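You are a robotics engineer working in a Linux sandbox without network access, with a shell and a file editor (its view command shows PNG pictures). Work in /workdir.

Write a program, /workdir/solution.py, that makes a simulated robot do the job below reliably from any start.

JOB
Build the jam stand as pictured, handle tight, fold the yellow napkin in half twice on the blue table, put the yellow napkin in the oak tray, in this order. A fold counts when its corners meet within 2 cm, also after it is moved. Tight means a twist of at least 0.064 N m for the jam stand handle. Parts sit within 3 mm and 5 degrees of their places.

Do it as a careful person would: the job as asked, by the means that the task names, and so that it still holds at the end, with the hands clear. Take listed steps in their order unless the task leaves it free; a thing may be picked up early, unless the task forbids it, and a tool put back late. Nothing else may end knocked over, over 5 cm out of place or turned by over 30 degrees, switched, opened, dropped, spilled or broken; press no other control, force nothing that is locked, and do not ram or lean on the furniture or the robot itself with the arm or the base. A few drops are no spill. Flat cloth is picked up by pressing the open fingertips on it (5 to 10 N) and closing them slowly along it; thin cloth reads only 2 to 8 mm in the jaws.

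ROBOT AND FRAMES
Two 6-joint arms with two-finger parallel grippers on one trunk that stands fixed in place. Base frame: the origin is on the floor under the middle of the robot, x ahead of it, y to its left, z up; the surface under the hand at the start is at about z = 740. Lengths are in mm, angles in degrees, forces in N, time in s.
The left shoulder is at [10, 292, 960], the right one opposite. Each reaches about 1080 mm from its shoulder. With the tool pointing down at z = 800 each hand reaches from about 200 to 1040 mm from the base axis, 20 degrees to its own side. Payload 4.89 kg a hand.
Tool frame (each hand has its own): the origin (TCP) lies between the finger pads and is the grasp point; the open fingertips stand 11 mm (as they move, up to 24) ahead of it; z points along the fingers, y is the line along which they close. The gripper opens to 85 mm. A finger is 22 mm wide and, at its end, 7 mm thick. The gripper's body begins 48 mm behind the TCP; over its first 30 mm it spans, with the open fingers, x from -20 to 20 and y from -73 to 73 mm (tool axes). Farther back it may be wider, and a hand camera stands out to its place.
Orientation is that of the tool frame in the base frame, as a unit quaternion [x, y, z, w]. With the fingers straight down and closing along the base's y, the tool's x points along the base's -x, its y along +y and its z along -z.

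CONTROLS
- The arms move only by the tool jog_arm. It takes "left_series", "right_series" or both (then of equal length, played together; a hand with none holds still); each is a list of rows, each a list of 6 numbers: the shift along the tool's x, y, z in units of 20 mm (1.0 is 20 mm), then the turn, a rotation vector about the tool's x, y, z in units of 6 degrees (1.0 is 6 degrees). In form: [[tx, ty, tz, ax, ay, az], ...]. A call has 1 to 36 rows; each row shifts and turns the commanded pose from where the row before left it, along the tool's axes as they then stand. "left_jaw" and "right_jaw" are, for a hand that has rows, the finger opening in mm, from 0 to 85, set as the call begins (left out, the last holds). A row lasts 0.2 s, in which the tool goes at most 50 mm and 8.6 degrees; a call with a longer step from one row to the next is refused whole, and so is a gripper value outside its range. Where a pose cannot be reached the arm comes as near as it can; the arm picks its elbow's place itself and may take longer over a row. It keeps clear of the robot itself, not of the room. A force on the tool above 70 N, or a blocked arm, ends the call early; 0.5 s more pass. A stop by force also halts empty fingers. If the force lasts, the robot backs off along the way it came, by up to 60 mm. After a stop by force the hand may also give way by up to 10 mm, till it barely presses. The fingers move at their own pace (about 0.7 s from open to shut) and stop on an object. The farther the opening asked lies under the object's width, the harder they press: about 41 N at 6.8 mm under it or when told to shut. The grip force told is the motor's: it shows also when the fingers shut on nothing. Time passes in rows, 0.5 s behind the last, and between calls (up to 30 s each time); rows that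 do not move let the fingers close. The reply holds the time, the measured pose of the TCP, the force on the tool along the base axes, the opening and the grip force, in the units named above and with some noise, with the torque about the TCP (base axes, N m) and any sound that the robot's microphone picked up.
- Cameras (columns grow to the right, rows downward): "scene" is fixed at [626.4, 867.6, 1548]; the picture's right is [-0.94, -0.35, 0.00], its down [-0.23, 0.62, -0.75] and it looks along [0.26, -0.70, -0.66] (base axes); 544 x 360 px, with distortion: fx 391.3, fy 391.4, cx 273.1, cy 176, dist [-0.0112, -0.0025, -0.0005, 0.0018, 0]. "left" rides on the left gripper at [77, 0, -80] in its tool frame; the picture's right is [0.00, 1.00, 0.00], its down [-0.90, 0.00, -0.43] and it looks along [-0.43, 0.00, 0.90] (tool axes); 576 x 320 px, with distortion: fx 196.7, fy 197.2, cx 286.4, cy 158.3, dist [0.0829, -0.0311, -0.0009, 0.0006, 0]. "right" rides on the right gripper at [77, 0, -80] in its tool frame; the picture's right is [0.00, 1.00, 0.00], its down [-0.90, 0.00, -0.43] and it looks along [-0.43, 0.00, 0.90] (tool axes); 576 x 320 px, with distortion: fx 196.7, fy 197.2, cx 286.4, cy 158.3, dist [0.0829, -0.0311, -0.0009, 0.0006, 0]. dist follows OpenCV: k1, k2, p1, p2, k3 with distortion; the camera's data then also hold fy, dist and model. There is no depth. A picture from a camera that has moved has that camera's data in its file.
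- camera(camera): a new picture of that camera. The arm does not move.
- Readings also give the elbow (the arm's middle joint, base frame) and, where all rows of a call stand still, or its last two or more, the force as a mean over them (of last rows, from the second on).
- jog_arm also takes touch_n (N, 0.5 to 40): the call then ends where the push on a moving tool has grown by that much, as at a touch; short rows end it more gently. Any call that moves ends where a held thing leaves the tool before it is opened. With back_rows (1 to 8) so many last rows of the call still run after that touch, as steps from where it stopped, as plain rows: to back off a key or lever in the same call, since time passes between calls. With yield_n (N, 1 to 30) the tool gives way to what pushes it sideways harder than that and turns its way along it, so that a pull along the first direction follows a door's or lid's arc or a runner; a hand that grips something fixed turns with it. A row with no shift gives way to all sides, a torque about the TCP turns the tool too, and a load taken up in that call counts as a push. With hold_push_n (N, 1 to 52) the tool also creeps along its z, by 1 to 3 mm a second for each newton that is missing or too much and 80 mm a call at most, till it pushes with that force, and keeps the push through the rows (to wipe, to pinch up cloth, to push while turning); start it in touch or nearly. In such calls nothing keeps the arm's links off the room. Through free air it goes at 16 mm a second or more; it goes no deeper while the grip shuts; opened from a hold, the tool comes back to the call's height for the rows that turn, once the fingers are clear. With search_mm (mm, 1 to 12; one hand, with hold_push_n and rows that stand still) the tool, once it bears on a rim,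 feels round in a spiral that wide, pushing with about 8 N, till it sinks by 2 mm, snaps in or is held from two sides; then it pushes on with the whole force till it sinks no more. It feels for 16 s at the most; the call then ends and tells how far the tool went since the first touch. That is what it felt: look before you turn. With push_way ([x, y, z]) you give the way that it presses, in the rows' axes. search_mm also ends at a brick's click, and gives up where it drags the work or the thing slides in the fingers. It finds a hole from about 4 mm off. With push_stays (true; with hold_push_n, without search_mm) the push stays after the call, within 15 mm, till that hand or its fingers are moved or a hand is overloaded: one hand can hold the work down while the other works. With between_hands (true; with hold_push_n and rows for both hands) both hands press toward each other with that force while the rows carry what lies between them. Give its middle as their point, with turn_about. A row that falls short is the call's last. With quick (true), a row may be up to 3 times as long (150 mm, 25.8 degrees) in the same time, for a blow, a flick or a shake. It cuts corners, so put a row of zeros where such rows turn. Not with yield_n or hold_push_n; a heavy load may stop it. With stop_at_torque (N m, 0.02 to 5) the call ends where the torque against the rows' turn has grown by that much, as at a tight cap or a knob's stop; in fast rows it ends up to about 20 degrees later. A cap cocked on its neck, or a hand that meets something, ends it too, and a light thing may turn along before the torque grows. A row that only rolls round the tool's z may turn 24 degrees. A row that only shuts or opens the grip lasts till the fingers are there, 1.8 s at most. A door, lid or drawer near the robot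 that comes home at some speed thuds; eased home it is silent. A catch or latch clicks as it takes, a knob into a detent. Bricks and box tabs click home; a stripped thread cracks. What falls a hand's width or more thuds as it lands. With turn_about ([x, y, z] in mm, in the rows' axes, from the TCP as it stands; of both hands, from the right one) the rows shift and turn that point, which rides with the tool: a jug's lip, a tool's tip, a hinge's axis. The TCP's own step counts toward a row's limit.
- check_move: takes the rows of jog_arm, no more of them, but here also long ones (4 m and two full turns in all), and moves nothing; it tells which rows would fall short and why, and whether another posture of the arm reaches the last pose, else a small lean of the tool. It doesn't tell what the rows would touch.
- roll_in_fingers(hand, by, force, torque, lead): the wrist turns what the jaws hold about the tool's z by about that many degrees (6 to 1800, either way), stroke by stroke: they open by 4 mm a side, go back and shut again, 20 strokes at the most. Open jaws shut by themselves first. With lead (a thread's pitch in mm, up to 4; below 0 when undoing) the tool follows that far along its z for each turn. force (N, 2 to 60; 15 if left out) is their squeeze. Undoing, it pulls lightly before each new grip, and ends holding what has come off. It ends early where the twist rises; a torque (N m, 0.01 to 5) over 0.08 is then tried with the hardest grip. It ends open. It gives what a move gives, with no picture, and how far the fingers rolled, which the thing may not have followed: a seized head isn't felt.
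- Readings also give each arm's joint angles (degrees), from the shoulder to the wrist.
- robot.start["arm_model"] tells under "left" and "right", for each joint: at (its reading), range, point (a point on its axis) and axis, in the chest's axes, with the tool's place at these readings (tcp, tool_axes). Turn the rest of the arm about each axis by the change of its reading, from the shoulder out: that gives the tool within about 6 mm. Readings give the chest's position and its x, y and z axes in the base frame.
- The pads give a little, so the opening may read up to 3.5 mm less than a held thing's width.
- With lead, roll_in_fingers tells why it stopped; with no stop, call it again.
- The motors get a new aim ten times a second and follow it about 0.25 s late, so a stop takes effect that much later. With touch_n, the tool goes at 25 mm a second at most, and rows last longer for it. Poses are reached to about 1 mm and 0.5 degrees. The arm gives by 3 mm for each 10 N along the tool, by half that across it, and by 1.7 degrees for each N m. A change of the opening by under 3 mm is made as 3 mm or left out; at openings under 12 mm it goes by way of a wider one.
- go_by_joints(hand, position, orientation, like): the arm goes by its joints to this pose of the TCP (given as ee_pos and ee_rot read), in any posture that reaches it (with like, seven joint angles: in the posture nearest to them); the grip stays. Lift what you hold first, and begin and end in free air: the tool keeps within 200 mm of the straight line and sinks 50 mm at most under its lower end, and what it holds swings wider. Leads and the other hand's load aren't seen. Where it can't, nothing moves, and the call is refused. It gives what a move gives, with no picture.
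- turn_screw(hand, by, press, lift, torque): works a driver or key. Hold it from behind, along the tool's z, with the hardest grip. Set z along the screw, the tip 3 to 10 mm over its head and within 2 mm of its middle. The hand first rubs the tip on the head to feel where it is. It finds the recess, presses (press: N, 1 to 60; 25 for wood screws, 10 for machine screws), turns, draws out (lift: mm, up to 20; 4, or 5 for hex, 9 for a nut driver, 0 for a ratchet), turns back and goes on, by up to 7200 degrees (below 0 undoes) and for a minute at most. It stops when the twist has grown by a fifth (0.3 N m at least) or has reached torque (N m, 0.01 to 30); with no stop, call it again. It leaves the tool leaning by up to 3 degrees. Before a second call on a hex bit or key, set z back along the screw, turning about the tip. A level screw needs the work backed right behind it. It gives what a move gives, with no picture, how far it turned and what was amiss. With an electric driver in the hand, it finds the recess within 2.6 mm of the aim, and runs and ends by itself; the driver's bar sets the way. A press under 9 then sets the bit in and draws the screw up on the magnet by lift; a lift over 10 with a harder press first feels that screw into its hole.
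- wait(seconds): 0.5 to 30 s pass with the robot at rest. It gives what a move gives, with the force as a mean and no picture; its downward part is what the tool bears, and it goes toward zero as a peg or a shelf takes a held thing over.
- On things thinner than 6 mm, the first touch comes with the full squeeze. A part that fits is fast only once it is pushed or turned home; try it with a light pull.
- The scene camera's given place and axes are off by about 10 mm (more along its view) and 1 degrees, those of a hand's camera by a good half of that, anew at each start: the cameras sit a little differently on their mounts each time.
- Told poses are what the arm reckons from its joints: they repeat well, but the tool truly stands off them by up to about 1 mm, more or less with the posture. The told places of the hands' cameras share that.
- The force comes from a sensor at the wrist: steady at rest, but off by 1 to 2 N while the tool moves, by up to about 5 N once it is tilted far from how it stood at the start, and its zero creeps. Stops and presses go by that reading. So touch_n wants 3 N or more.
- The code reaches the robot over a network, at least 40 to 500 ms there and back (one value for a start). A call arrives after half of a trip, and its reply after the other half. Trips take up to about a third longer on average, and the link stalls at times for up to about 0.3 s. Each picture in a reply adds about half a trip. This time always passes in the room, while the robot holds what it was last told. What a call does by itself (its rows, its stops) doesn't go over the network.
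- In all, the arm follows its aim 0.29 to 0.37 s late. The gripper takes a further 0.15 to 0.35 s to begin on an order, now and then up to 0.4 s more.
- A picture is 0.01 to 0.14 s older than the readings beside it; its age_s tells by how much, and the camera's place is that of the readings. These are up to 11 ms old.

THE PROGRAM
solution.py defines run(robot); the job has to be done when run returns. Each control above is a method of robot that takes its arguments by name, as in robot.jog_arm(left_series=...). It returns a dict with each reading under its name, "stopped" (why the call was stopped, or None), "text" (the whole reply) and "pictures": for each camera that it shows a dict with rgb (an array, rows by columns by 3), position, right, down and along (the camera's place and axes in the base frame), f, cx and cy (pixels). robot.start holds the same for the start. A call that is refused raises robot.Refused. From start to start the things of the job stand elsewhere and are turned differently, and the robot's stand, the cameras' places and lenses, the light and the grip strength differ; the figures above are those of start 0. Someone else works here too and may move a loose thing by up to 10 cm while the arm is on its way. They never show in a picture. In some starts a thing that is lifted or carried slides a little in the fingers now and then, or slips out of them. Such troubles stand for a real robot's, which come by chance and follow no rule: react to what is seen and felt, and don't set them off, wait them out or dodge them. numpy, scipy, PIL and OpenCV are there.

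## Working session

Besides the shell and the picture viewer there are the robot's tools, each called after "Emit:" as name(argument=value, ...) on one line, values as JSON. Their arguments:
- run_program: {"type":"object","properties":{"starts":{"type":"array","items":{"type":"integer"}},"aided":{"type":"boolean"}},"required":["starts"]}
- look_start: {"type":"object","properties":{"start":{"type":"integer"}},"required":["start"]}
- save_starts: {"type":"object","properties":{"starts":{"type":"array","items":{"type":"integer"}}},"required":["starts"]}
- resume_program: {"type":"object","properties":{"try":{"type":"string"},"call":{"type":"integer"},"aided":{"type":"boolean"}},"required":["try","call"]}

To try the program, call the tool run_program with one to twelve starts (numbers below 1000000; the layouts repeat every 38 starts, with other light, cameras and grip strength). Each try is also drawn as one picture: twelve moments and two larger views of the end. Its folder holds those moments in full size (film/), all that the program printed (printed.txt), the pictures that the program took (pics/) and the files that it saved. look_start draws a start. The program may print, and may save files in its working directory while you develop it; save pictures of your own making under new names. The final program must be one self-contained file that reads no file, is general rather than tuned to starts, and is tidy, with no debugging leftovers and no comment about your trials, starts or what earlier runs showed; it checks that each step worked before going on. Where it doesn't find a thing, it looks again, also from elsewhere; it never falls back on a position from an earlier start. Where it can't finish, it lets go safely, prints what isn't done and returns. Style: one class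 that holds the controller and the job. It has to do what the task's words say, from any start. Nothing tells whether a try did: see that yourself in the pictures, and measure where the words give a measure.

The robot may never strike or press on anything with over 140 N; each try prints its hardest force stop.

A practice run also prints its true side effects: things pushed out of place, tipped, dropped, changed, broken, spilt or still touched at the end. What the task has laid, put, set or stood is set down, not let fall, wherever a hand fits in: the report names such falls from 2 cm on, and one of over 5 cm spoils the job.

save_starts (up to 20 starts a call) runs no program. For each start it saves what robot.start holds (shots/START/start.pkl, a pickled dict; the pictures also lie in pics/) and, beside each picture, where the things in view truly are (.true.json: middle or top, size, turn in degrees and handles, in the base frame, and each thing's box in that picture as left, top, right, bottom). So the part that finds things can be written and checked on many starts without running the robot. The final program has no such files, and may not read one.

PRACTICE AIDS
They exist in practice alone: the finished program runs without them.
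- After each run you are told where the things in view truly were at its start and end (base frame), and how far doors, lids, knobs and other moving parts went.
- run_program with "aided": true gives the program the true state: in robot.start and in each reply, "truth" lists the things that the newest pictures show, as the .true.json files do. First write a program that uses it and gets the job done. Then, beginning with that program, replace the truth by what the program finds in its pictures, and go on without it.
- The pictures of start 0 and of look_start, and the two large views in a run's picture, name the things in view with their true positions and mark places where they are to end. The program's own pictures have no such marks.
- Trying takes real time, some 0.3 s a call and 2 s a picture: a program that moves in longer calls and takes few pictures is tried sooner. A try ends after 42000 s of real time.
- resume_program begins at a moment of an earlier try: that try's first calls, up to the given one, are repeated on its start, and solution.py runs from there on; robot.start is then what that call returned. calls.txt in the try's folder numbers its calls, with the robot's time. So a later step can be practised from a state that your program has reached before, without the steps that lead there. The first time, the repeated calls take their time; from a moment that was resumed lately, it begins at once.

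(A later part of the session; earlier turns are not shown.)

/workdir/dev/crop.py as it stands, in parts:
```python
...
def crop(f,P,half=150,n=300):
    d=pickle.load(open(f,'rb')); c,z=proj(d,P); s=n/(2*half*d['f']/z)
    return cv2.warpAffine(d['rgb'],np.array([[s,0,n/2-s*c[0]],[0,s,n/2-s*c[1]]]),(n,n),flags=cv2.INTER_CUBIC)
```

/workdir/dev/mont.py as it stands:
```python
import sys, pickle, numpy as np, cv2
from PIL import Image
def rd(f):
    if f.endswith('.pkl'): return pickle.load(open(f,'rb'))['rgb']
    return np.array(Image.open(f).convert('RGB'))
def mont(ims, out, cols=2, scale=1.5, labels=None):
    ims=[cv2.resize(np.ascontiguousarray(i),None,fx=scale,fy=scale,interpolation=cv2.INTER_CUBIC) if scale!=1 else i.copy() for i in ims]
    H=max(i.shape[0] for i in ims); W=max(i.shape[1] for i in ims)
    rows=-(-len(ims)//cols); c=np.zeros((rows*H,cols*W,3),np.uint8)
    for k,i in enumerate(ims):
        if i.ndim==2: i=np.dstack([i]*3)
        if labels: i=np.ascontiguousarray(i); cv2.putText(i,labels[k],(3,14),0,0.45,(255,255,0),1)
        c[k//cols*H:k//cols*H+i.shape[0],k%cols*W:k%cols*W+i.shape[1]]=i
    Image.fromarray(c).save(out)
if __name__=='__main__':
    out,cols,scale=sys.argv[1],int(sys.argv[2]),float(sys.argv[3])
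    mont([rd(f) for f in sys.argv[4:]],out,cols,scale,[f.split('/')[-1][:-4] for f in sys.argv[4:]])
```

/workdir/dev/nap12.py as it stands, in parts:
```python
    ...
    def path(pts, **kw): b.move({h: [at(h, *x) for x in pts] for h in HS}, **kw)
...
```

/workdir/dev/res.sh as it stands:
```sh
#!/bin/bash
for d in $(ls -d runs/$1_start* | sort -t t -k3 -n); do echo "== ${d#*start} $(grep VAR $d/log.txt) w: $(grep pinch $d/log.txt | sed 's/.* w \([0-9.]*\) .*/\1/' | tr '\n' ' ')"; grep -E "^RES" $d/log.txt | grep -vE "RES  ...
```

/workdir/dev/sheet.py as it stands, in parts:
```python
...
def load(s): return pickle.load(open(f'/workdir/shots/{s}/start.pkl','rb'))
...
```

```bash
cd /workdir; dev/res.sh 018 'open|shut|fold1|laid4|in' | cut -c1-130; dev/res.sh 018 zz | head -13
```

```text
== 0 VAR (17, {'back': 0}, {}) w: 2.4 2.1 2.1 1.2 
laid2 27 C[594 211 760] A[-10 -9 -21] B[-5 -10 2] D[-11 -13 -21] top 774 0.22
half 70 C[616 244 741] A[-24 -33 0] B[21 11 0] D[-27 -40 0] top 769 0.24
fold2 84 C[627 256 741] A[-32 -43 0] B[22 9 0] D[-37 -51 0] top 775 0.26
open3 84 C[627 256 741] A[-32 -43 0] B[22 9 0] D[-37 -51 0] top 775 0.26
shut3 86 C[626 256 741] A[-31 -43 6] B[23 10 0] D[-37 -51 0] top 775 0.26
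tray 194 C[807 400 746] A[152 99 1] B[-11 13 0] D[-32 38 -5] top 803 0.25
== 1 VAR (17, {'back': 8}, {}) w: 2.0 2.0 2.0 3.2 
laid2 25 C[584 199 760] A[0 4 -22] B[0 -7 0] D[0 2 -23] top 761 0.26
half 9 C[582 195 740] A[2 8 -2] B[2 -1 0] D[2 6 -3] top 761 0.27
fold2 9 C[582 195 740] A[2 8 -2] B[2 -1 0] D[2 6 -3] top 756 0.26
open3 9 C[582 195 740] A[2 8 -2] B[2 -1 0] D[2 6 -3] top 756 0.26
shut3 9 C[582 194 752] A[2 8 -3] B[2 -1 -2] D[2 7 -3] top 757 0.26
tray 10 C[891 518 749] A[9 1 -2] B[-1 0 -1] D[9 0 -3] top 760 0.26
== 2 VAR (17, {'back': 16}, {}) w: 1.6 2.4 2.0 2.8 
laid2 28 C[586 191 760] A[-3 11 -21] B[0 -7 0] D[-2 10 -22] top 764 0.26
half 10 C[586 193 741] A[-2 9 -3] B[0 -1 -1] D[-2 8 -4] top 764 0.26
fold2 11 C[583 191 740] A[0 11 -2] B[3 2 0] D[1 10 -3] top 766 0.26
open3 11 C[583 191 740] A[0 11 -2] B[3 2 0] D[1 10 -3] top 766 0.26
shut3 11 C[581 191 752] A[2 11 -2] B[4 2 -2] D[2 10 -3] top 767 0.26
tray 17 C[1021 471 751] A[14 -2 -4] B[2 -2 -3] D[16 -2 -5] top 766 0.26
== 3 VAR (17, {'back': 24}, {}) w: 1.9 1.9 1.9 2.9 
laid2 36 C[587 184 763] A[0 21 -23] B[0 -7 -1] D[-1 20 -24] top 763 0.28
half 26 C[583 179 741] A[4 26 -2] B[0 0 -1] D[3 25 -3] top 762 0.28
fold2 26 C[583 179 741] A[4 26 -2] B[0 0 -1] D[3 25 -3] top 756 0.28
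open3 26 C[583 179 741] A[4 26 -2] B[0 0 -1] D[3 25 -3] top 756 0.28
shut3 26 C[583 179 753] A[4 25 -5] B[1 0 -1] D[3 24 -7] top 756 0.27
tray 25 C[1012 466 753] A[24 3 -7] B[-1 1 -4] D[23 6 -7] top 761 0.27
== 4 VAR (17, {'slope': 0.5, 'back': 0}, {}) w: 2.4 2.4 2.0 2.7 
laid2 24 C[585 209 761] A[0 -5 -22] B[-1 -7 -1] D[-1 -6 -23] top 763 0.26
half 4 C[583 205 740] A[2 -1 -2] B[0 -2 -2] D[2 -2 -3] top 763 0.26
fold2 4 C[581 202 738] A[4 2 0] B[2 1 0] D[4 1 -1] top 753 0.26
open3 4 C[581 202 738] A[4 2 0] B[2 1 0] D[4 1 -1] top 753 0.26
shut3 6 C[580 202 753] A[5 2 -3] B[3 1 -2] D[5 1 -4] top 753 0.26
tray 4 C[839 511 748] A[3 0 -1] B[1 -1 0] D[3 1 -2] top 760 0.25
== 5 VAR (17, {'slope': 0.5, 'back': 8}, {}) w: 2.0 2.4 2.0 3.1 
laid2 28 C[584 201 761] A[0 12 -21] B[0 -8 -1] D[0 10 -22] top 764 0.26
half 8 C[587 207 742] A[-3 6 -3] B[0 -1 -1] D[-3 4 -4] top 764 0.26
fold2 9 C[583 204 741] A[1 9 -2] B[2 1 0] D[1 7 -3] top 760 0.26
open3 9 C[583 204 741] A[1 9 -2] B[2 1 0] D[1 7 -3] top 760 0.26
shut3 8 C[582 204 752] A[2 8 -2] B[4 1 -2] D[2 6 -2] top 761 0.26
tray 10 C[922 524 749] A[7 6 -2] B[2 0 -1] D[8 6 -3] top 759 0.26
== 6 VAR (17, {'slope': 0.5, 'back': 16}, {}) w: 2.5 2.5 2.0 2.8 
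laid2 33 C[585 192 760] A[-3 16 -23] B[0 -7 0] D[-4 14 -24] top 764 0.26
half 22 C[582 189 740] A[0 19 -3] B[0 -3 -1] D[-1 17 -4] top 764 0.27
fold2 22 C[580 186 739] A[2 22 -2] B[2 0 0] D[1 20 -3] top 756 0.27
open3 22 C[580 186 739] A[2 22 -2] B[2 0 0] D[1 20 -3] top 756 0.27
shut3 22 C[580 186 752] A[0 21 -5] B[2 0 -2] D[0 19 -6] top 756 0.27
tray 24 C[946 525 750] A[21 10 -3] B[1 2 -2] D[21 10 -4] top 762 0.26
== 7 VAR (17, {'slope': 0.9, 'back': 16}, {}) w: 2.3 2.0 2.0 2.7 
laid2 27 C[584 191 760] A[0 11 -22] B[0 -6 -1] D[0 10 -23] top 764 0.26
half 16 C[582 186 740] A[3 16 -2] B[2 0 -1] D[2 15 -3] top 764 0.26
fold2 16 C[582 186 740] A[3 16 -2] B[2 0 -1] D[2 15 -3] top 756 0.26
open3 16 C[582 186 740] A[3 16 -2] B[2 0 -1] D[2 15 -3] top 756 0.26
shut3 16 C[581 186 752] A[4 16 0] B[3 0 -2] D[3 15 -3] top 756 0.26
tray 18 C[953 490 749] A[17 2 -2] B[2 0 -1] D[18 2 -3] top 762 0.26
== 8 VAR (17, {'seq': 0}, {}) w: 2.0 2.0 2.0 2.8 
laid2 26 C[586 200 761] A[-1 6 -23] B[0 -7 -1] D[-1 4 -24] top 763 0.26
fold2 10 C[584 197 739] A[1 9 -2] B[1 -1 0] D[2 7 -3] top 760 0.26
open3 10 C[584 197 739] A[1 9 -2] B[1 -1 0] D[2 7 -3] top 760 0.26
shut3 10 C[582 197 752] A[3 9 -2] B[3 -1 -2] D[3 7 -3] top 760 0.26
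tray 11 C[1036 480 751] A[10 1 -4] B[0 -1 -2] D[10 1 -5] top 767 0.25
== 9 VAR (17, {'seq': 2}, {}) w: 1.9 1.9 1.9 3.0 
laid2 24 C[585 199 760] A[-2 5 -21] B[-1 -7 0] D[-2 3 -22] top 764 0.26
half 25 C[584 199 760] A[-1 5 -21] B[0 -8 0] D[-1 3 -22] top 760 0.26
fold2 11 C[581 197 740] A[2 7 -2] B[1 -4 0] D[2 5 -3] top 758 0.26
open3 11 C[581 197 740] A[2 7 -2] B[1 -4 0] D[2 5 -3] top 758 0.26
shut3 11 C[581 197 752] A[2 7 -2] B[1 -4 -1] D[2 5 -2] top 757 0.26
tray 10 C[918 548 749] A[8 3 -2] B[-1 -1 -1] D[7 4 -3] top 760 0.26
== 11 VAR (17, {'zr': 751, 'back': 12}, {}) w: 2.0 2.3 2.3 3.2 
laid2 23 C[585 197 755] A[-2 6 -19] B[0 -8 -1] D[-3 4 -20] top 765 0.25
half 18 C[595 210 744] A[-14 -6 -6] B[-6 -8 -2] D[-14 -9 -7] top 765 0.25
fold2 14 C[592 207 744] A[-11 -3 -6] B[-3 -5 -2] D[-11 -6 -7] top 762 0.25
open3 14 C[592 207 744] A[-11 -3 -6] B[-3 -5 -2] D[-11 -6 -7] top 761 0.25
shut3 11 C[590 208 748] A[-10 -4 2] B[-3 -5 0] D[-9 -6 2] top 762 0.25
tray 24 C[925 469 749] A[-7 23 -2] B[-4 8 -1] D[-6 23 -3] top 765 0.26
== 14 VAR (17, {'slack': 12}, {}) w: 2.0 2.0 2.0 2.7 
laid2 23 C[585 203 760] A[1 3 -21] B[0 -7 0] D[1 1 -22] top 762 0.26
half 11 C[581 196 739] A[5 10 -1] B[2 1 0] D[5 8 -2] top 762 0.26
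fold2 11 C[581 196 740] A[5 10 -2] B[2 1 -1] D[5 8 -3] top 754 0.26
open3 11 C[581 196 740] A[5 10 -2] B[2 1 -1] D[5 8 -3] top 754 0.26
shut3 12 C[581 196 752] A[5 10 -3] B[2 1 -1] D[4 8 -3] top 754 0.26
tray 14 C[1002 538 751] A[11 2 -4] B[1 0 -3] D[13 2 -5] top 760 0.26
== 0 VAR (17, {'back': 0}, {}) w: 2.4 2.1 2.1 1.2 
fold1 363 C[588 -156 737] A[-1 363 2] B[-5 5 0] D[-2 359 1] top 760 0.50
open 363 C[588 -156 737] A[-1 363 2] B[-5 5 0] D[-2 359 1] top 760 0.50
shut 362 C[587 -155 749] A[0 362 -10] B[-5 4 2] D[-1 358 -11] top 763 0.50
laid2 27 C[594 211 760] A[-10 -9 -21] B[-5 -10 2] D[-11 -13 -21] top 774 0.22
half 70 C[616 244 741] A[-24 -33 0] B[21 11 0] D[-27 -40 0] top 769 0.24
fold2 84 C[627 256 741] A[-32 -43 0] B[22 9 0] D[-37 -51 0] top 775 0.26
open3 84 C[627 256 741] A[-32 -43 0] B[22 9 0] D[-37 -51 0] top 775 0.26
shut3 86 C[626 256 741] A[-31 -43 6] B[23 10 0] D[-37 -51 0] top 775 0.26
laid4 195 C[807 400 746] A[153 97 16] B[-11 12 0] D[-32 38 -5] top 805 0.24
tray 194 C[807 400 746] A[152 99 1] B[-11 13 0] D[-32 38 -5] top 803 0.25
in [-68.2 13.1 0. ]
== 1 VAR (17, {'back': 8}, {}) w: 2.0 2.0 2.0 3.2 
```

```bash
cd /workdir; python3 - <<'E'
import sys,glob; sys.path.insert(0,'dev')
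from mont import *; from crop import crop
ims=[];lab=[]
for s in (0,1,3,4,5,11):
    f=glob.glob(f'runs/018_start{s}/p*_laid2.pkl')[0]; ims.append(np.rot90(rd(f),3)[130:450]); lab.append(f'{s} laid2')
for s in (0,1,3,4,5,11):
    f=glob.glob(f'runs/018_start{s}/p*_fold2.pkl')[0]; ims.append(crop(f,[670,115,745],140,320)); lab.append(f'{s} fold2')
for s in (0,1,3,4,5,11):
    f=glob.glob(f'runs/018_start{s}/p*_tray.pkl')[0]; d=pickle.load(open(f,'rb')); t=[x for x in d['truth'] if x['name']=='napkin tray'][0]; ims.append(crop(f,t['top'],190,320)); lab.append(f'{s} tray')
mont(ims,'view/a.png',6,1,lab)
E
```

```text
(no output)
```

View /workdir/view/a.png

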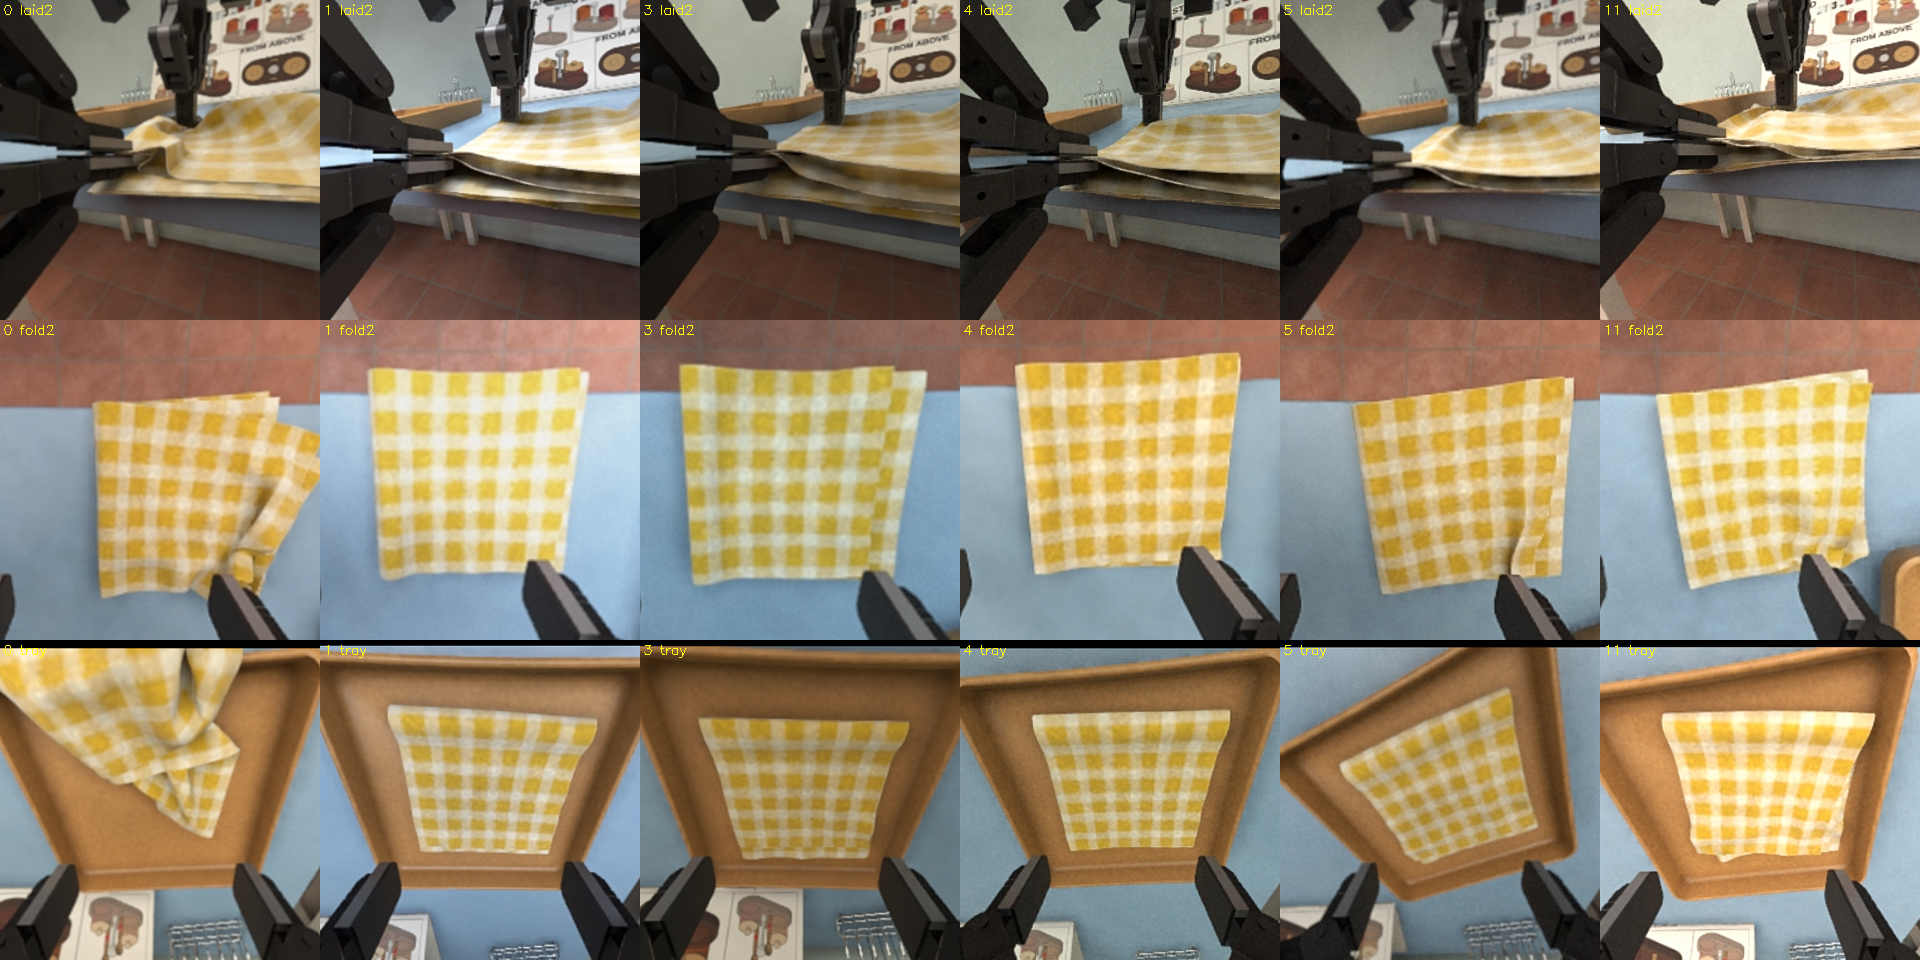

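```bash
cd /workdir; python3 - <<'E'
import sys,glob; sys.path.insert(0,'dev')
from mont import *; from crop import crop
ims=[];lab=[]
for s in (0,4,5,11):
    for n in ('fold1','open','shut'):
        f=glob.glob(f'runs/018_start{s}/p*_{n}.pkl')[0]; ims.append(np.rot90(rd(f),1)[130:490]); lab.append(f'{s} {n}')
mont(ims,'view/a.png',6,1,lab)
E
for s in 0 4 5 11; do grep -E "RES fold1|RES shut " runs/018_start$s/log.txt;  grep -A2 "RES shut " runs/018_start$s/log.txt | tail -2 | cut -c1-150; done
```

```text
RES fold1  363  C[ 588 -156  737] A[ -1 363   2] B[-5  5  0] D[ -2 359   1] top 760 0.50
RES shut   362  C[ 587 -155  749] A[  0 362 -10] B[-5  4  2] D[ -1 358 -11] top 763 0.50
L  err [0.1 1.  0.7] 1.0 t 45.0 [585.1, 190.4, 763.7] F [24.17, 2.55, -1.38] T [0.02, -0.61, 0.09] w 2.1 41.0  
R  err [-6.4  2.9 -3.6] 1.8 t 45.0 [731.0, 183.7, 772.1] F [-23.35, -3.39, 0.84] T [0.01, 0.44, 0.5] w 2.7 7.5  
RES fold1  359  C[ 587 -154  734] A[  1 359   6] B[-1  1  6] D[  0 358   5] top 762 0.50
RES shut   359  C[ 585 -154  748] A[  3 359  -8] B[0 1 0] D[  2 358  -9] top 762 0.50
L  err [-0.5  0.2 -1.6] 0.2 t 45.9 [577.5, 188.7, 762.8] F [-0.77, 0.4, -2.12] T [0.0, -0.37, -0.04] w 2.0 33.7  
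R  err [-1.5 -0.3 -1.2] 0.5 t 45.9 [739.5, 181.1, 773.8] F [-0.41, -0.95, 1.91] T [0.05, -0.07, 0.02] w 2.4 7.3  
RES fold1  360  C[ 587 -155  733] A[  0 360   6] B[-1  2  7] D[ -1 359   5] top 760 0.51
RES shut   359  C[ 584 -154  748] A[  3 359  -9] B[1 1 1] D[  2 358 -10] top 760 0.51
L  err [ 0.3  0.4 -1.9] 0.2 t 50.0 [578.3, 180.9, 762.5] F [0.34, -0.35, 1.64] T [0.01, 0.19, 0.06] w 2.0 35.8  
R  err [-0.3 -0.1 -0.2] 0.3 t 50.0 [740.3, 172.9, 776.1] F [-1.47, -2.11, 3.68] T [0.1, -0.07, 0.04] w 2.4 5.2  
RES fold1  361  C[ 587 -155  734] A[  0 361   4] B[-1  2  6] D[ -1 358   4] top 761 0.50
RES shut   362  C[ 584 -156  747] A[  3 362  -9] B[1 3 0] D[  2 359  -9] top 761 0.50
L  err [-0.1 -0.3 -1.1] 0.2 t 45.1 [578.6, 176.5, 758.2] F [2.57, 2.14, 0.69] T [-0.06, -0.11, -0.28] w 2.0 33.8  
R  err [-1.4  0.1 -1.3] 0.2 t 45.1 [739.0, 169.1, 774.9] F [-3.39, -2.11, 3.66] T [0.01, 0.02, 0.06] w 2.3 3.8  
```

View /workdir/view/a.png

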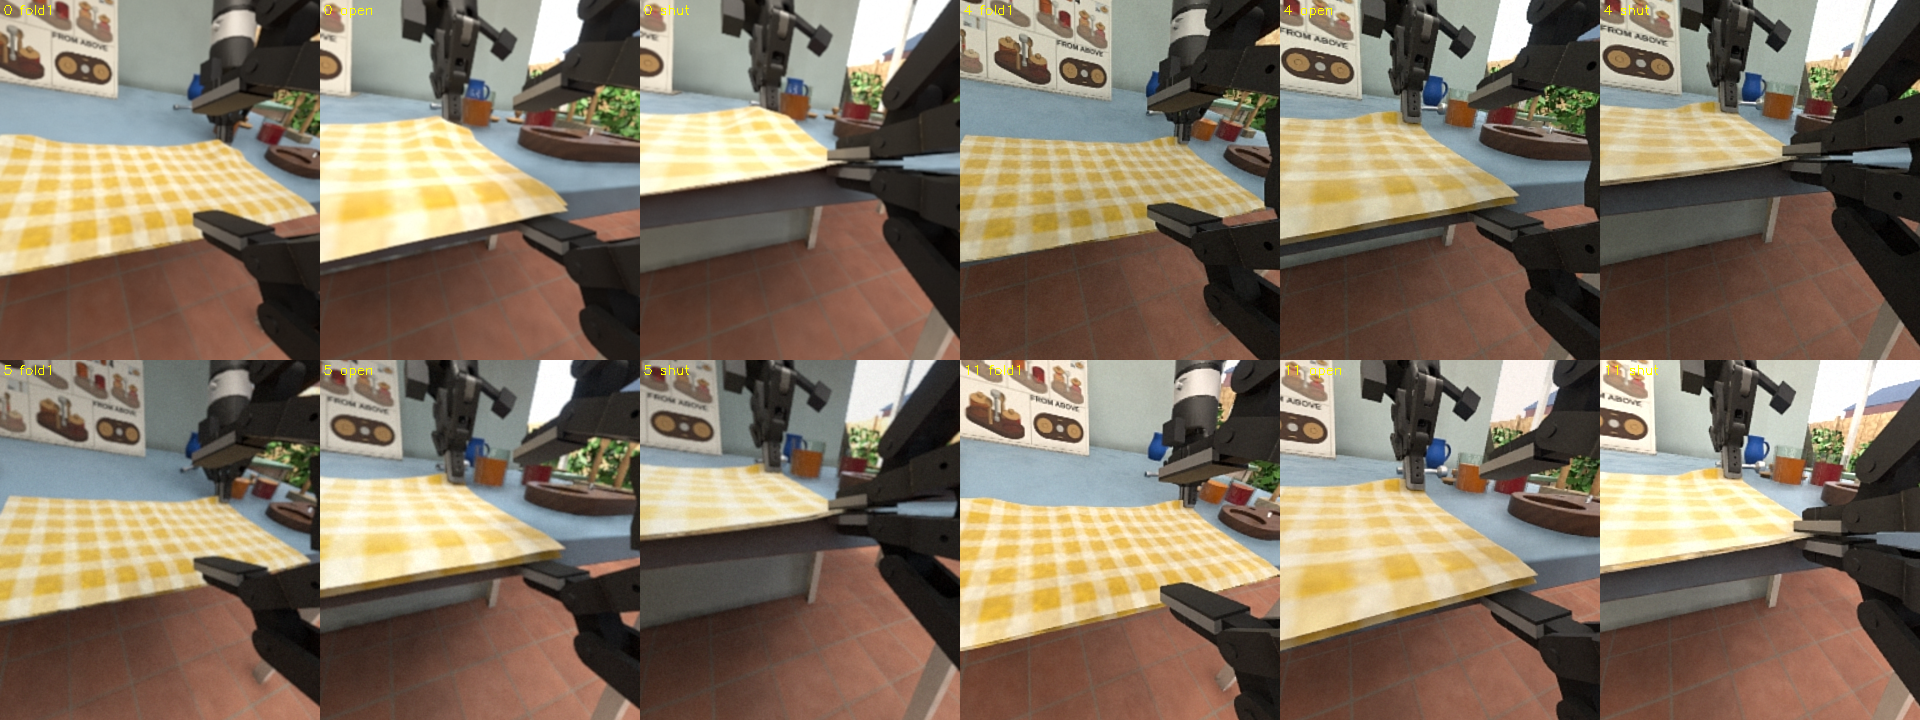

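View /workdir/runs/018_start0/film.png

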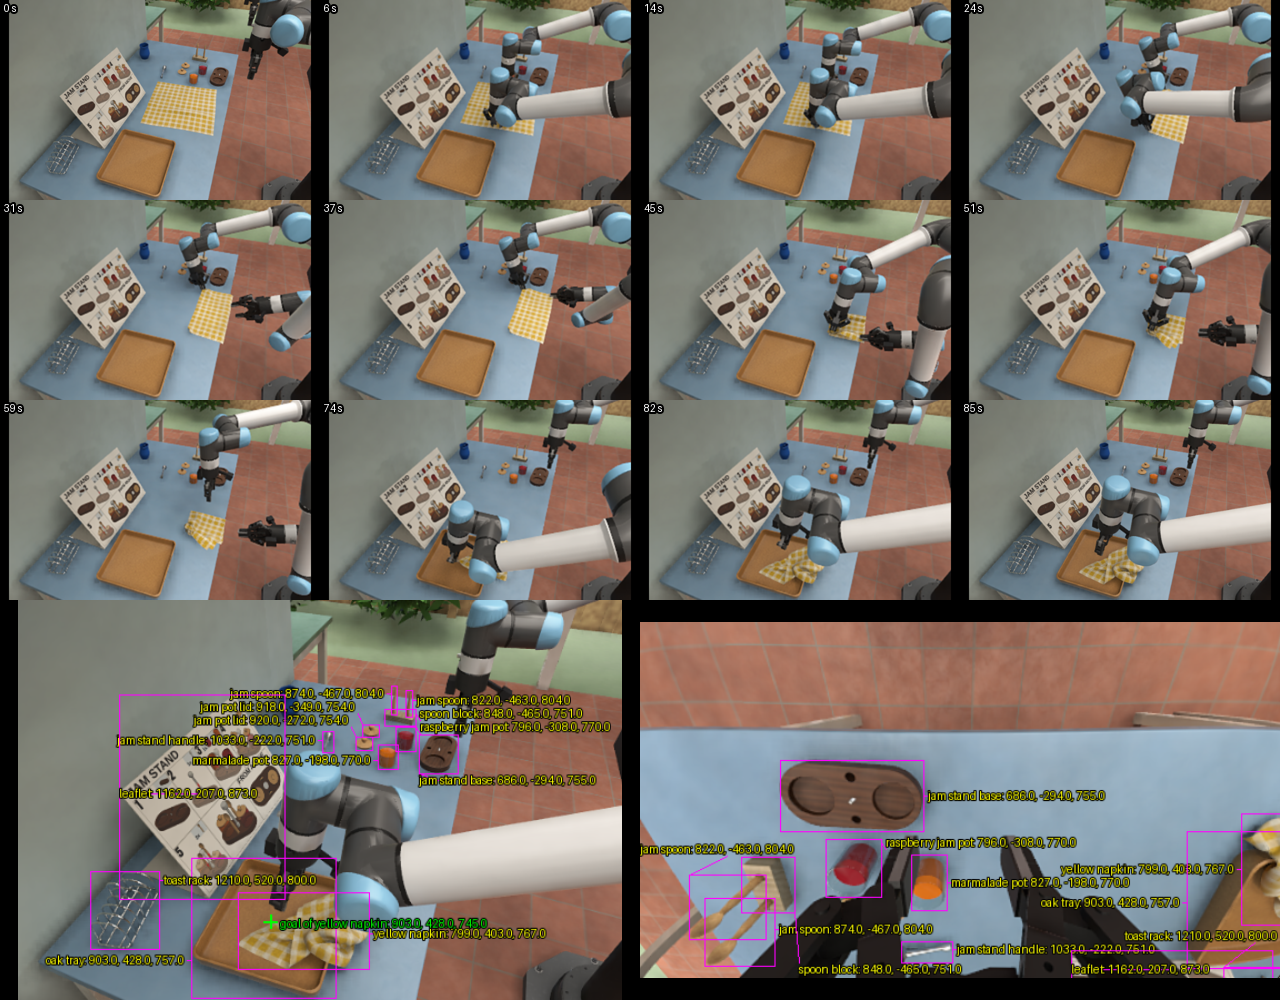

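```bash
cd /workdir; for s in 0 4; do grep -E "^(R|L) " runs/018_start$s/log.txt | head -22 | cut -c1-170; echo; done; for r in 016 017 018; do for d in runs/${r}_start*; do echo -n "$r ${d#*start}: "; grep -B2 "^NAP" $d/log.txt | grep -B3 -A0 "^R " >/dev/null; awk '/RES laid2/{print l1" | "l2} /^L /{match($0,/F \[[^]]*\]/); l1=substr($0,RSTART,RLENGTH)} /^R /{match($0,/F \[[^]]*\]/); l2=substr($0,RSTART,RLENGTH); match($0,/ w [0-9. ]*/); l2=l2 substr($0,RSTART,RLENGTH)}' $d/log.txt; done; done
```

```text
L  err [-0.7  0.3  0. ] 0.1 t 3.4 [779.3, 245.3, 950.0] F [-0.3, 0.0, 0.4] T [-0.01, -0.05, 0.01] w 85.2 0.1  
R  err [0.  0.2 0.4] 0.3 t 3.4 [780.0, -194.8, 950.4] F [0.1, 0.2, -0.3] T [-0.02, 0.02, 0.0] w 85.2 0.0  
L  err [-0.4 -0.5 -0.6] 0.2 t 6.0 [815.4, 182.6, 767.6] F [-0.1, -0.1, 0.3] T [0.01, -0.01, 0.0] w 30.0 0.0  
R  err [-0.   0.9  0.1] 0.3 t 6.0 [854.7, -133.7, 768.4] F [0.1, 0.3, 0.2] T [-0.02, 0.01, 0.01] w 29.7 0.0  
L press err [ 0.2 -0.5 -6.3] 0.2 t 7.7 [815.7, 182.7, 764.7] F [-1.42, 0.29, 6.46] T [0.03, 0.05, 0.01] w 30.0 0.5  
R press err [ 0.3  0.7 -6.6] 0.3 t 7.7 [855.0, -133.8, 764.3] F [0.38, 0.88, 5.59] T [0.01, 0.24, 0.01] w 29.7 0.3  
L pinch err [ 0.2 -0.1  1.2] 0.3 t 14.1 [816.0, 182.6, 765.5] F [-1.53, 0.4, 8.04] T [0.03, -0.03, 0.0] w 2.4 4.0  
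R pinch err [ 0.  -0.6  0.9] 0.5 t 14.1 [855.1, -134.4, 765.0] F [0.13, 0.51, 8.21] T [-0.03, 0.11, 0.01] w 2.1 4.2  
L  err [-0.9 -0.2 -1.9] 0.0 t 19.3 [574.1, 184.8, 952.2] F [-0.27, 0.07, -0.1] T [-0.02, 0.02, 0.01] w 2.4 5.0  
R  err [-0.2  0.  -1.9] 0.3 t 19.3 [574.8, -135.0, 952.2] F [0.38, 0.07, 0.02] T [0.03, 0.1, 0.01] w 2.1 3.6  
L  err [-1.   0.7 -2.3] 0.1 t 24.3 [759.9, 185.7, 770.9] F [-0.7, -0.1, 1.0] T [0.04, -0.15, -0.01] w 2.1 3.8  
R  err [-0.7  0.1 -2.2] 0.3 t 24.3 [760.2, -134.9, 771.0] F [0.6, 0.0, -1.0] T [0.03, 0.13, 0.05] w 2.1 4.4  
L  err [-1.1  0.8 -2.3] 0.1 t 26.1 [759.8, 185.8, 770.9] F [-0.79, 0.26, 1.22] T [-0.05, -0.23, 0.04] w 25.2 0.1  
L  err [-1.1 -0.1 -1.6] 0.3 t 27.8 [759.8, 184.9, 861.6] F [-0.5, 0.1, 0.9] T [0.01, -0.12, 0.0] w 25.2 0.0  
L  err [-1.3  0.5 -2.1] 0.2 t 30.9 [558.7, 60.5, 827.9] F [0.8, 0.9, -1.7] T [-0.08, -0.17, -0.01] w 60.0 0.0  
L  err [-0.8 -0.2 -1.7] 0.1 t 34.4 [593.5, -137.7, 761.7] F [0.6, 0.7, -1.9] T [-0.08, -0.28, -0.01] w 63.3 0.1  
L pinch err [ 0.2  0.1 -0.4] 0.6 t 36.9 [578.8, -137.2, 752.2] F [2.32, 0.65, 2.05] T [-0.07, -0.5, 0.0] w 2.1 40.7  
L  err [0.1 1.  0.7] 1.0 t 45.0 [585.1, 190.4, 763.7] F [24.17, 2.55, -1.38] T [0.02, -0.61, 0.09] w 2.1 41.0  
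R  err [-6.4  2.9 -3.6] 1.8 t 45.0 [731.0, 183.7, 772.1] F [-23.35, -3.39, 0.84] T [0.01, 0.44, 0.5] w 2.7 7.5  
L  err [12.3  2.6  0.8] 1.5 t 48.1 [590.3, 191.6, 765.2] F [3.68, 0.85, -1.95] T [-0.06, -0.31, 0.01] w 14.1 0.1  
L  err [-12.9  -2.5  -2.7] 0.3 t 50.7 [515.1, 186.5, 821.7] F [0.7, 0.1, -2.2] T [-0.03, -0.3, 0.08] w 14.1 0.0  
R  err [ 4.8 -3.1  1.8] 1.5 t 52.8 [739.4, 181.2, 773.1] F [-0.35, -0.52, 0.7] T [0.06, -0.04, 0.03] w 21.6 0.1  

L  err [0.  0.3 0.3] 0.4 t 3.3 [780.0, 245.3, 950.3] F [0.1, -0.8, -0.4] T [0.14, 0.0, -0.02] w 85.2 0.2  
R  err [0.  0.1 0.4] 0.3 t 3.3 [780.0, -194.9, 950.4] F [0.4, -0.2, -0.1] T [0.03, 0.07, 0.0] w 85.2 0.0  
L  err [-0.5 -0.1  0.5] 0.3 t 6.0 [815.3, 183.0, 768.8] F [0.0, -1.0, 0.6] T [0.15, -0.02, 0.0] w 30.4 0.1  
R  err [-0.1  0.2  1. ] 0.3 t 6.0 [854.6, -134.4, 769.3] F [-0.1, 0.2, 0.6] T [-0.03, 0.01, 0.0] w 29.9 0.0  
L press err [ 0.  -0.2 -6.1] 0.2 t 7.6 [815.4, 182.9, 764.5] F [-1.43, 0.03, 5.62] T [0.03, -0.04, 0.0] w 30.4 1.0  
R press err [ 0.5  0.4 -6.3] 0.3 t 7.6 [855.0, -134.3, 764.6] F [-0.95, -0.17, 5.63] T [-0.02, 0.13, 0.01] w 30.4 0.4  
L pinch err [ 0.1 -0.3  0.5] 0.1 t 14.1 [815.8, 182.8, 765.2] F [-0.29, 1.29, 8.06] T [0.02, -0.05, 0.0] w 2.4 6.0  
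R pinch err [0.1 0.  0.8] 0.3 t 14.1 [855.5, -134.2, 765.1] F [0.59, 0.22, 8.16] T [0.06, 0.02, -0.01] w 2.4 7.5  
L  err [-0.5  0.6 -1.8] 0.2 t 19.4 [574.5, 185.6, 952.3] F [-0.48, -0.43, -0.66] T [0.08, 0.01, 0.01] w 2.4 6.7  
R  err [-1.3 -0.6 -2.2] 0.1 t 19.4 [573.7, -135.6, 951.9] F [-0.48, -0.08, -0.45] T [0.06, -0.12, 0.02] w 2.4 7.0  
L  err [-0.1  0.6 -1.8] 0.2 t 24.4 [760.8, 185.6, 771.4] F [-0.2, -0.3, -0.7] T [0.06, 0.01, -0.04] w 2.4 6.1  
R  err [-1.4 -0.6 -1.9] 0.3 t 24.4 [759.5, -135.6, 771.3] F [-0.8, 1.1, -1.1] T [-0.14, -0.01, 0.11] w 2.4 7.2  
L  err [-0.6  0.5 -1.9] 0.2 t 26.5 [760.3, 185.5, 771.3] F [-0.05, -0.61, -0.02] T [0.09, -0.01, -0.07] w 25.2 0.0  
L  err [-0.4  0.8 -1.7] 0.2 t 28.2 [760.5, 185.8, 861.5] F [-0.1, -1.0, -0.1] T [0.16, 0.01, -0.11] w 25.2 0.0  
L  err [-0.9  0.6 -1.7] 0.3 t 31.2 [559.1, 60.6, 828.3] F [-0.5, 0.4, -1.8] T [-0.02, -0.28, -0.04] w 60.4 0.0  
L  err [-0.9  0.5 -2.1] 0.2 t 34.9 [593.4, -137.0, 761.3] F [0.1, 0.3, -2.5] T [-0.02, -0.4, -0.04] w 63.2 0.0  
L pinch err [ 0.1  0.3 -1.9] 0.2 t 37.6 [578.1, -137.2, 750.5] F [-0.78, -0.08, -0.54] T [-0.01, -0.32, -0.04] w 2.0 33.5  
L  err [-0.5  0.2 -1.6] 0.2 t 45.9 [577.5, 188.7, 762.8] F [-0.77, 0.4, -2.12] T [0.0, -0.37, -0.04] w 2.0 33.7  
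R  err [-1.5 -0.3 -1.2] 0.5 t 45.9 [739.5, 181.1, 773.8] F [-0.41, -0.95, 1.91] T [0.05, -0.07, 0.02] w 2.4 7.3  
L  err [-0.5  0.1 -1.5] 0.1 t 48.0 [577.5, 188.6, 762.9] F [-0.72, 0.26, -2.24] T [-0.01, -0.38, -0.02] w 13.9 0.2  
L  err [-0.4  0.6 -1.6] 0.1 t 50.5 [527.6, 189.1, 822.8] F [-1.4, 0.0, -2.2] T [0.0, -0.4, 0.02] w 13.9 0.0  
R  err [-1.5 -0.3 -1.4] 0.3 t 52.9 [739.5, 181.1, 773.6] F [-0.44, -0.69, 1.18] T [0.06, -0.04, 0.03] w 22.4 0.0  

016 0: F [9.2, 0.9, 1.0] | F [-7.9, -2.2, 4.8] w 2.7 7.1  
016 1: F [4.3, -0.6, 4.1] | F [-2.0, 0.8, 0.5] w 2.0 39.5  
016 11: F [3.7, 2.6, 0.9] | F [-4.6, -0.5, 0.1] w 1.7 34.0  
016 14: F [6.1, -0.3, -3.3] | F [-5.0, -1.4, 3.4] w 2.7 11.3  
016 4: F [3.1, 0.0, -1.2] | F [-4.9, -0.7, 1.7] w 2.0 33.9  
016 8: F [4.2, 2.3, 2.1] | F [-4.1, 0.0, 5.4] w 2.0 43.9  
017 0: F [9.57, 1.36, -1.72] | F [-8.59, -1.07, 4.74] w 2.1 14.6  
017 1: F [4.7, -0.86, 3.5] | F [-2.19, 0.31, 0.72] w 2.0 39.0  
017 11: F [5.78, 2.44, 0.41] | F [-5.56, -1.02, 0.53] w 2.3 5.0  
017 14: F [3.26, -0.43, -3.89] | F [-1.79, -0.15, -0.81] w 2.0 43.8  
017 2: F [-0.59, -1.22, 0.33] | F [-3.14, 0.79, 6.56] w 2.4 7.0  
017 3: F [0.71, -0.42, 0.58] | F [-0.44, 0.09, 4.57] w 2.4 7.6  
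017 4: F [8.62, 1.01, -2.01] | F [-9.59, -1.81, 4.48] w 2.7 8.4  
017 5: F [7.58, 0.43, 1.94] | F [-8.18, -1.58, 2.92] w 2.7 8.4  
017 6: F [13.17, 0.65, -1.93] | F [-9.21, -1.57, 3.93] w 2.8 8.4  
017 8: F [7.13, 2.46, 1.69] | F [-5.54, 0.74, 2.96] w 2.4 10.2  
018 0: F [24.17, 2.55, -1.38] | F [-23.35, -3.39, 0.84] w 2.7 7.5  
018 1: F [1.5, -0.97, 3.98] | F [0.78, 0.27, 0.01] w 2.0 39.7  
018 11: F [2.57, 2.14, 0.69] | F [-3.39, -2.11, 3.66] w 2.3 3.8  
018 14: F [1.88, -1.12, -3.82] | F [0.33, -0.64, -0.7] w 2.3 8.5  
018 2: F [-3.01, -1.28, -0.55] | F [0.18, -0.38, 2.13] w 2.4 7.0  
018 3: F [-1.08, -0.83, -0.45] | F [0.84, 0.22, 0.38] w 2.4 8.8  
018 4: F [-0.77, 0.4, -2.12] | F [-0.41, -0.95, 1.91] w 2.4 7.3  
018 5: F [0.34, -0.35, 1.64] | F [-1.47, -2.11, 3.68] w 2.4 5.2  
018 6: F [3.34, -0.7, -2.57] | F [-0.01, -0.72, 1.46] w 2.5 5.3  
018 7: F [0.15, 0.24, -1.81] | F [0.97, -0.85, -0.56] w 2.0 10.9  
018 8: F [0.6, 1.9, 1.42] | F [0.75, 0.59, 0.23] w 2.0 9.5  
018 9: F [4.83, -1.0, -0.31] | F [-1.46, -0.75, 1.86] w 1.9 39.3  
```

```bash
cd /workdir
python3 dev/mont.py view/a.png 3 1.1 $(ls runs/017_start3/p0[1-8]*.pkl runs/017_start3/p1[0156]*.pkl)
```

```text
(no output)
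```

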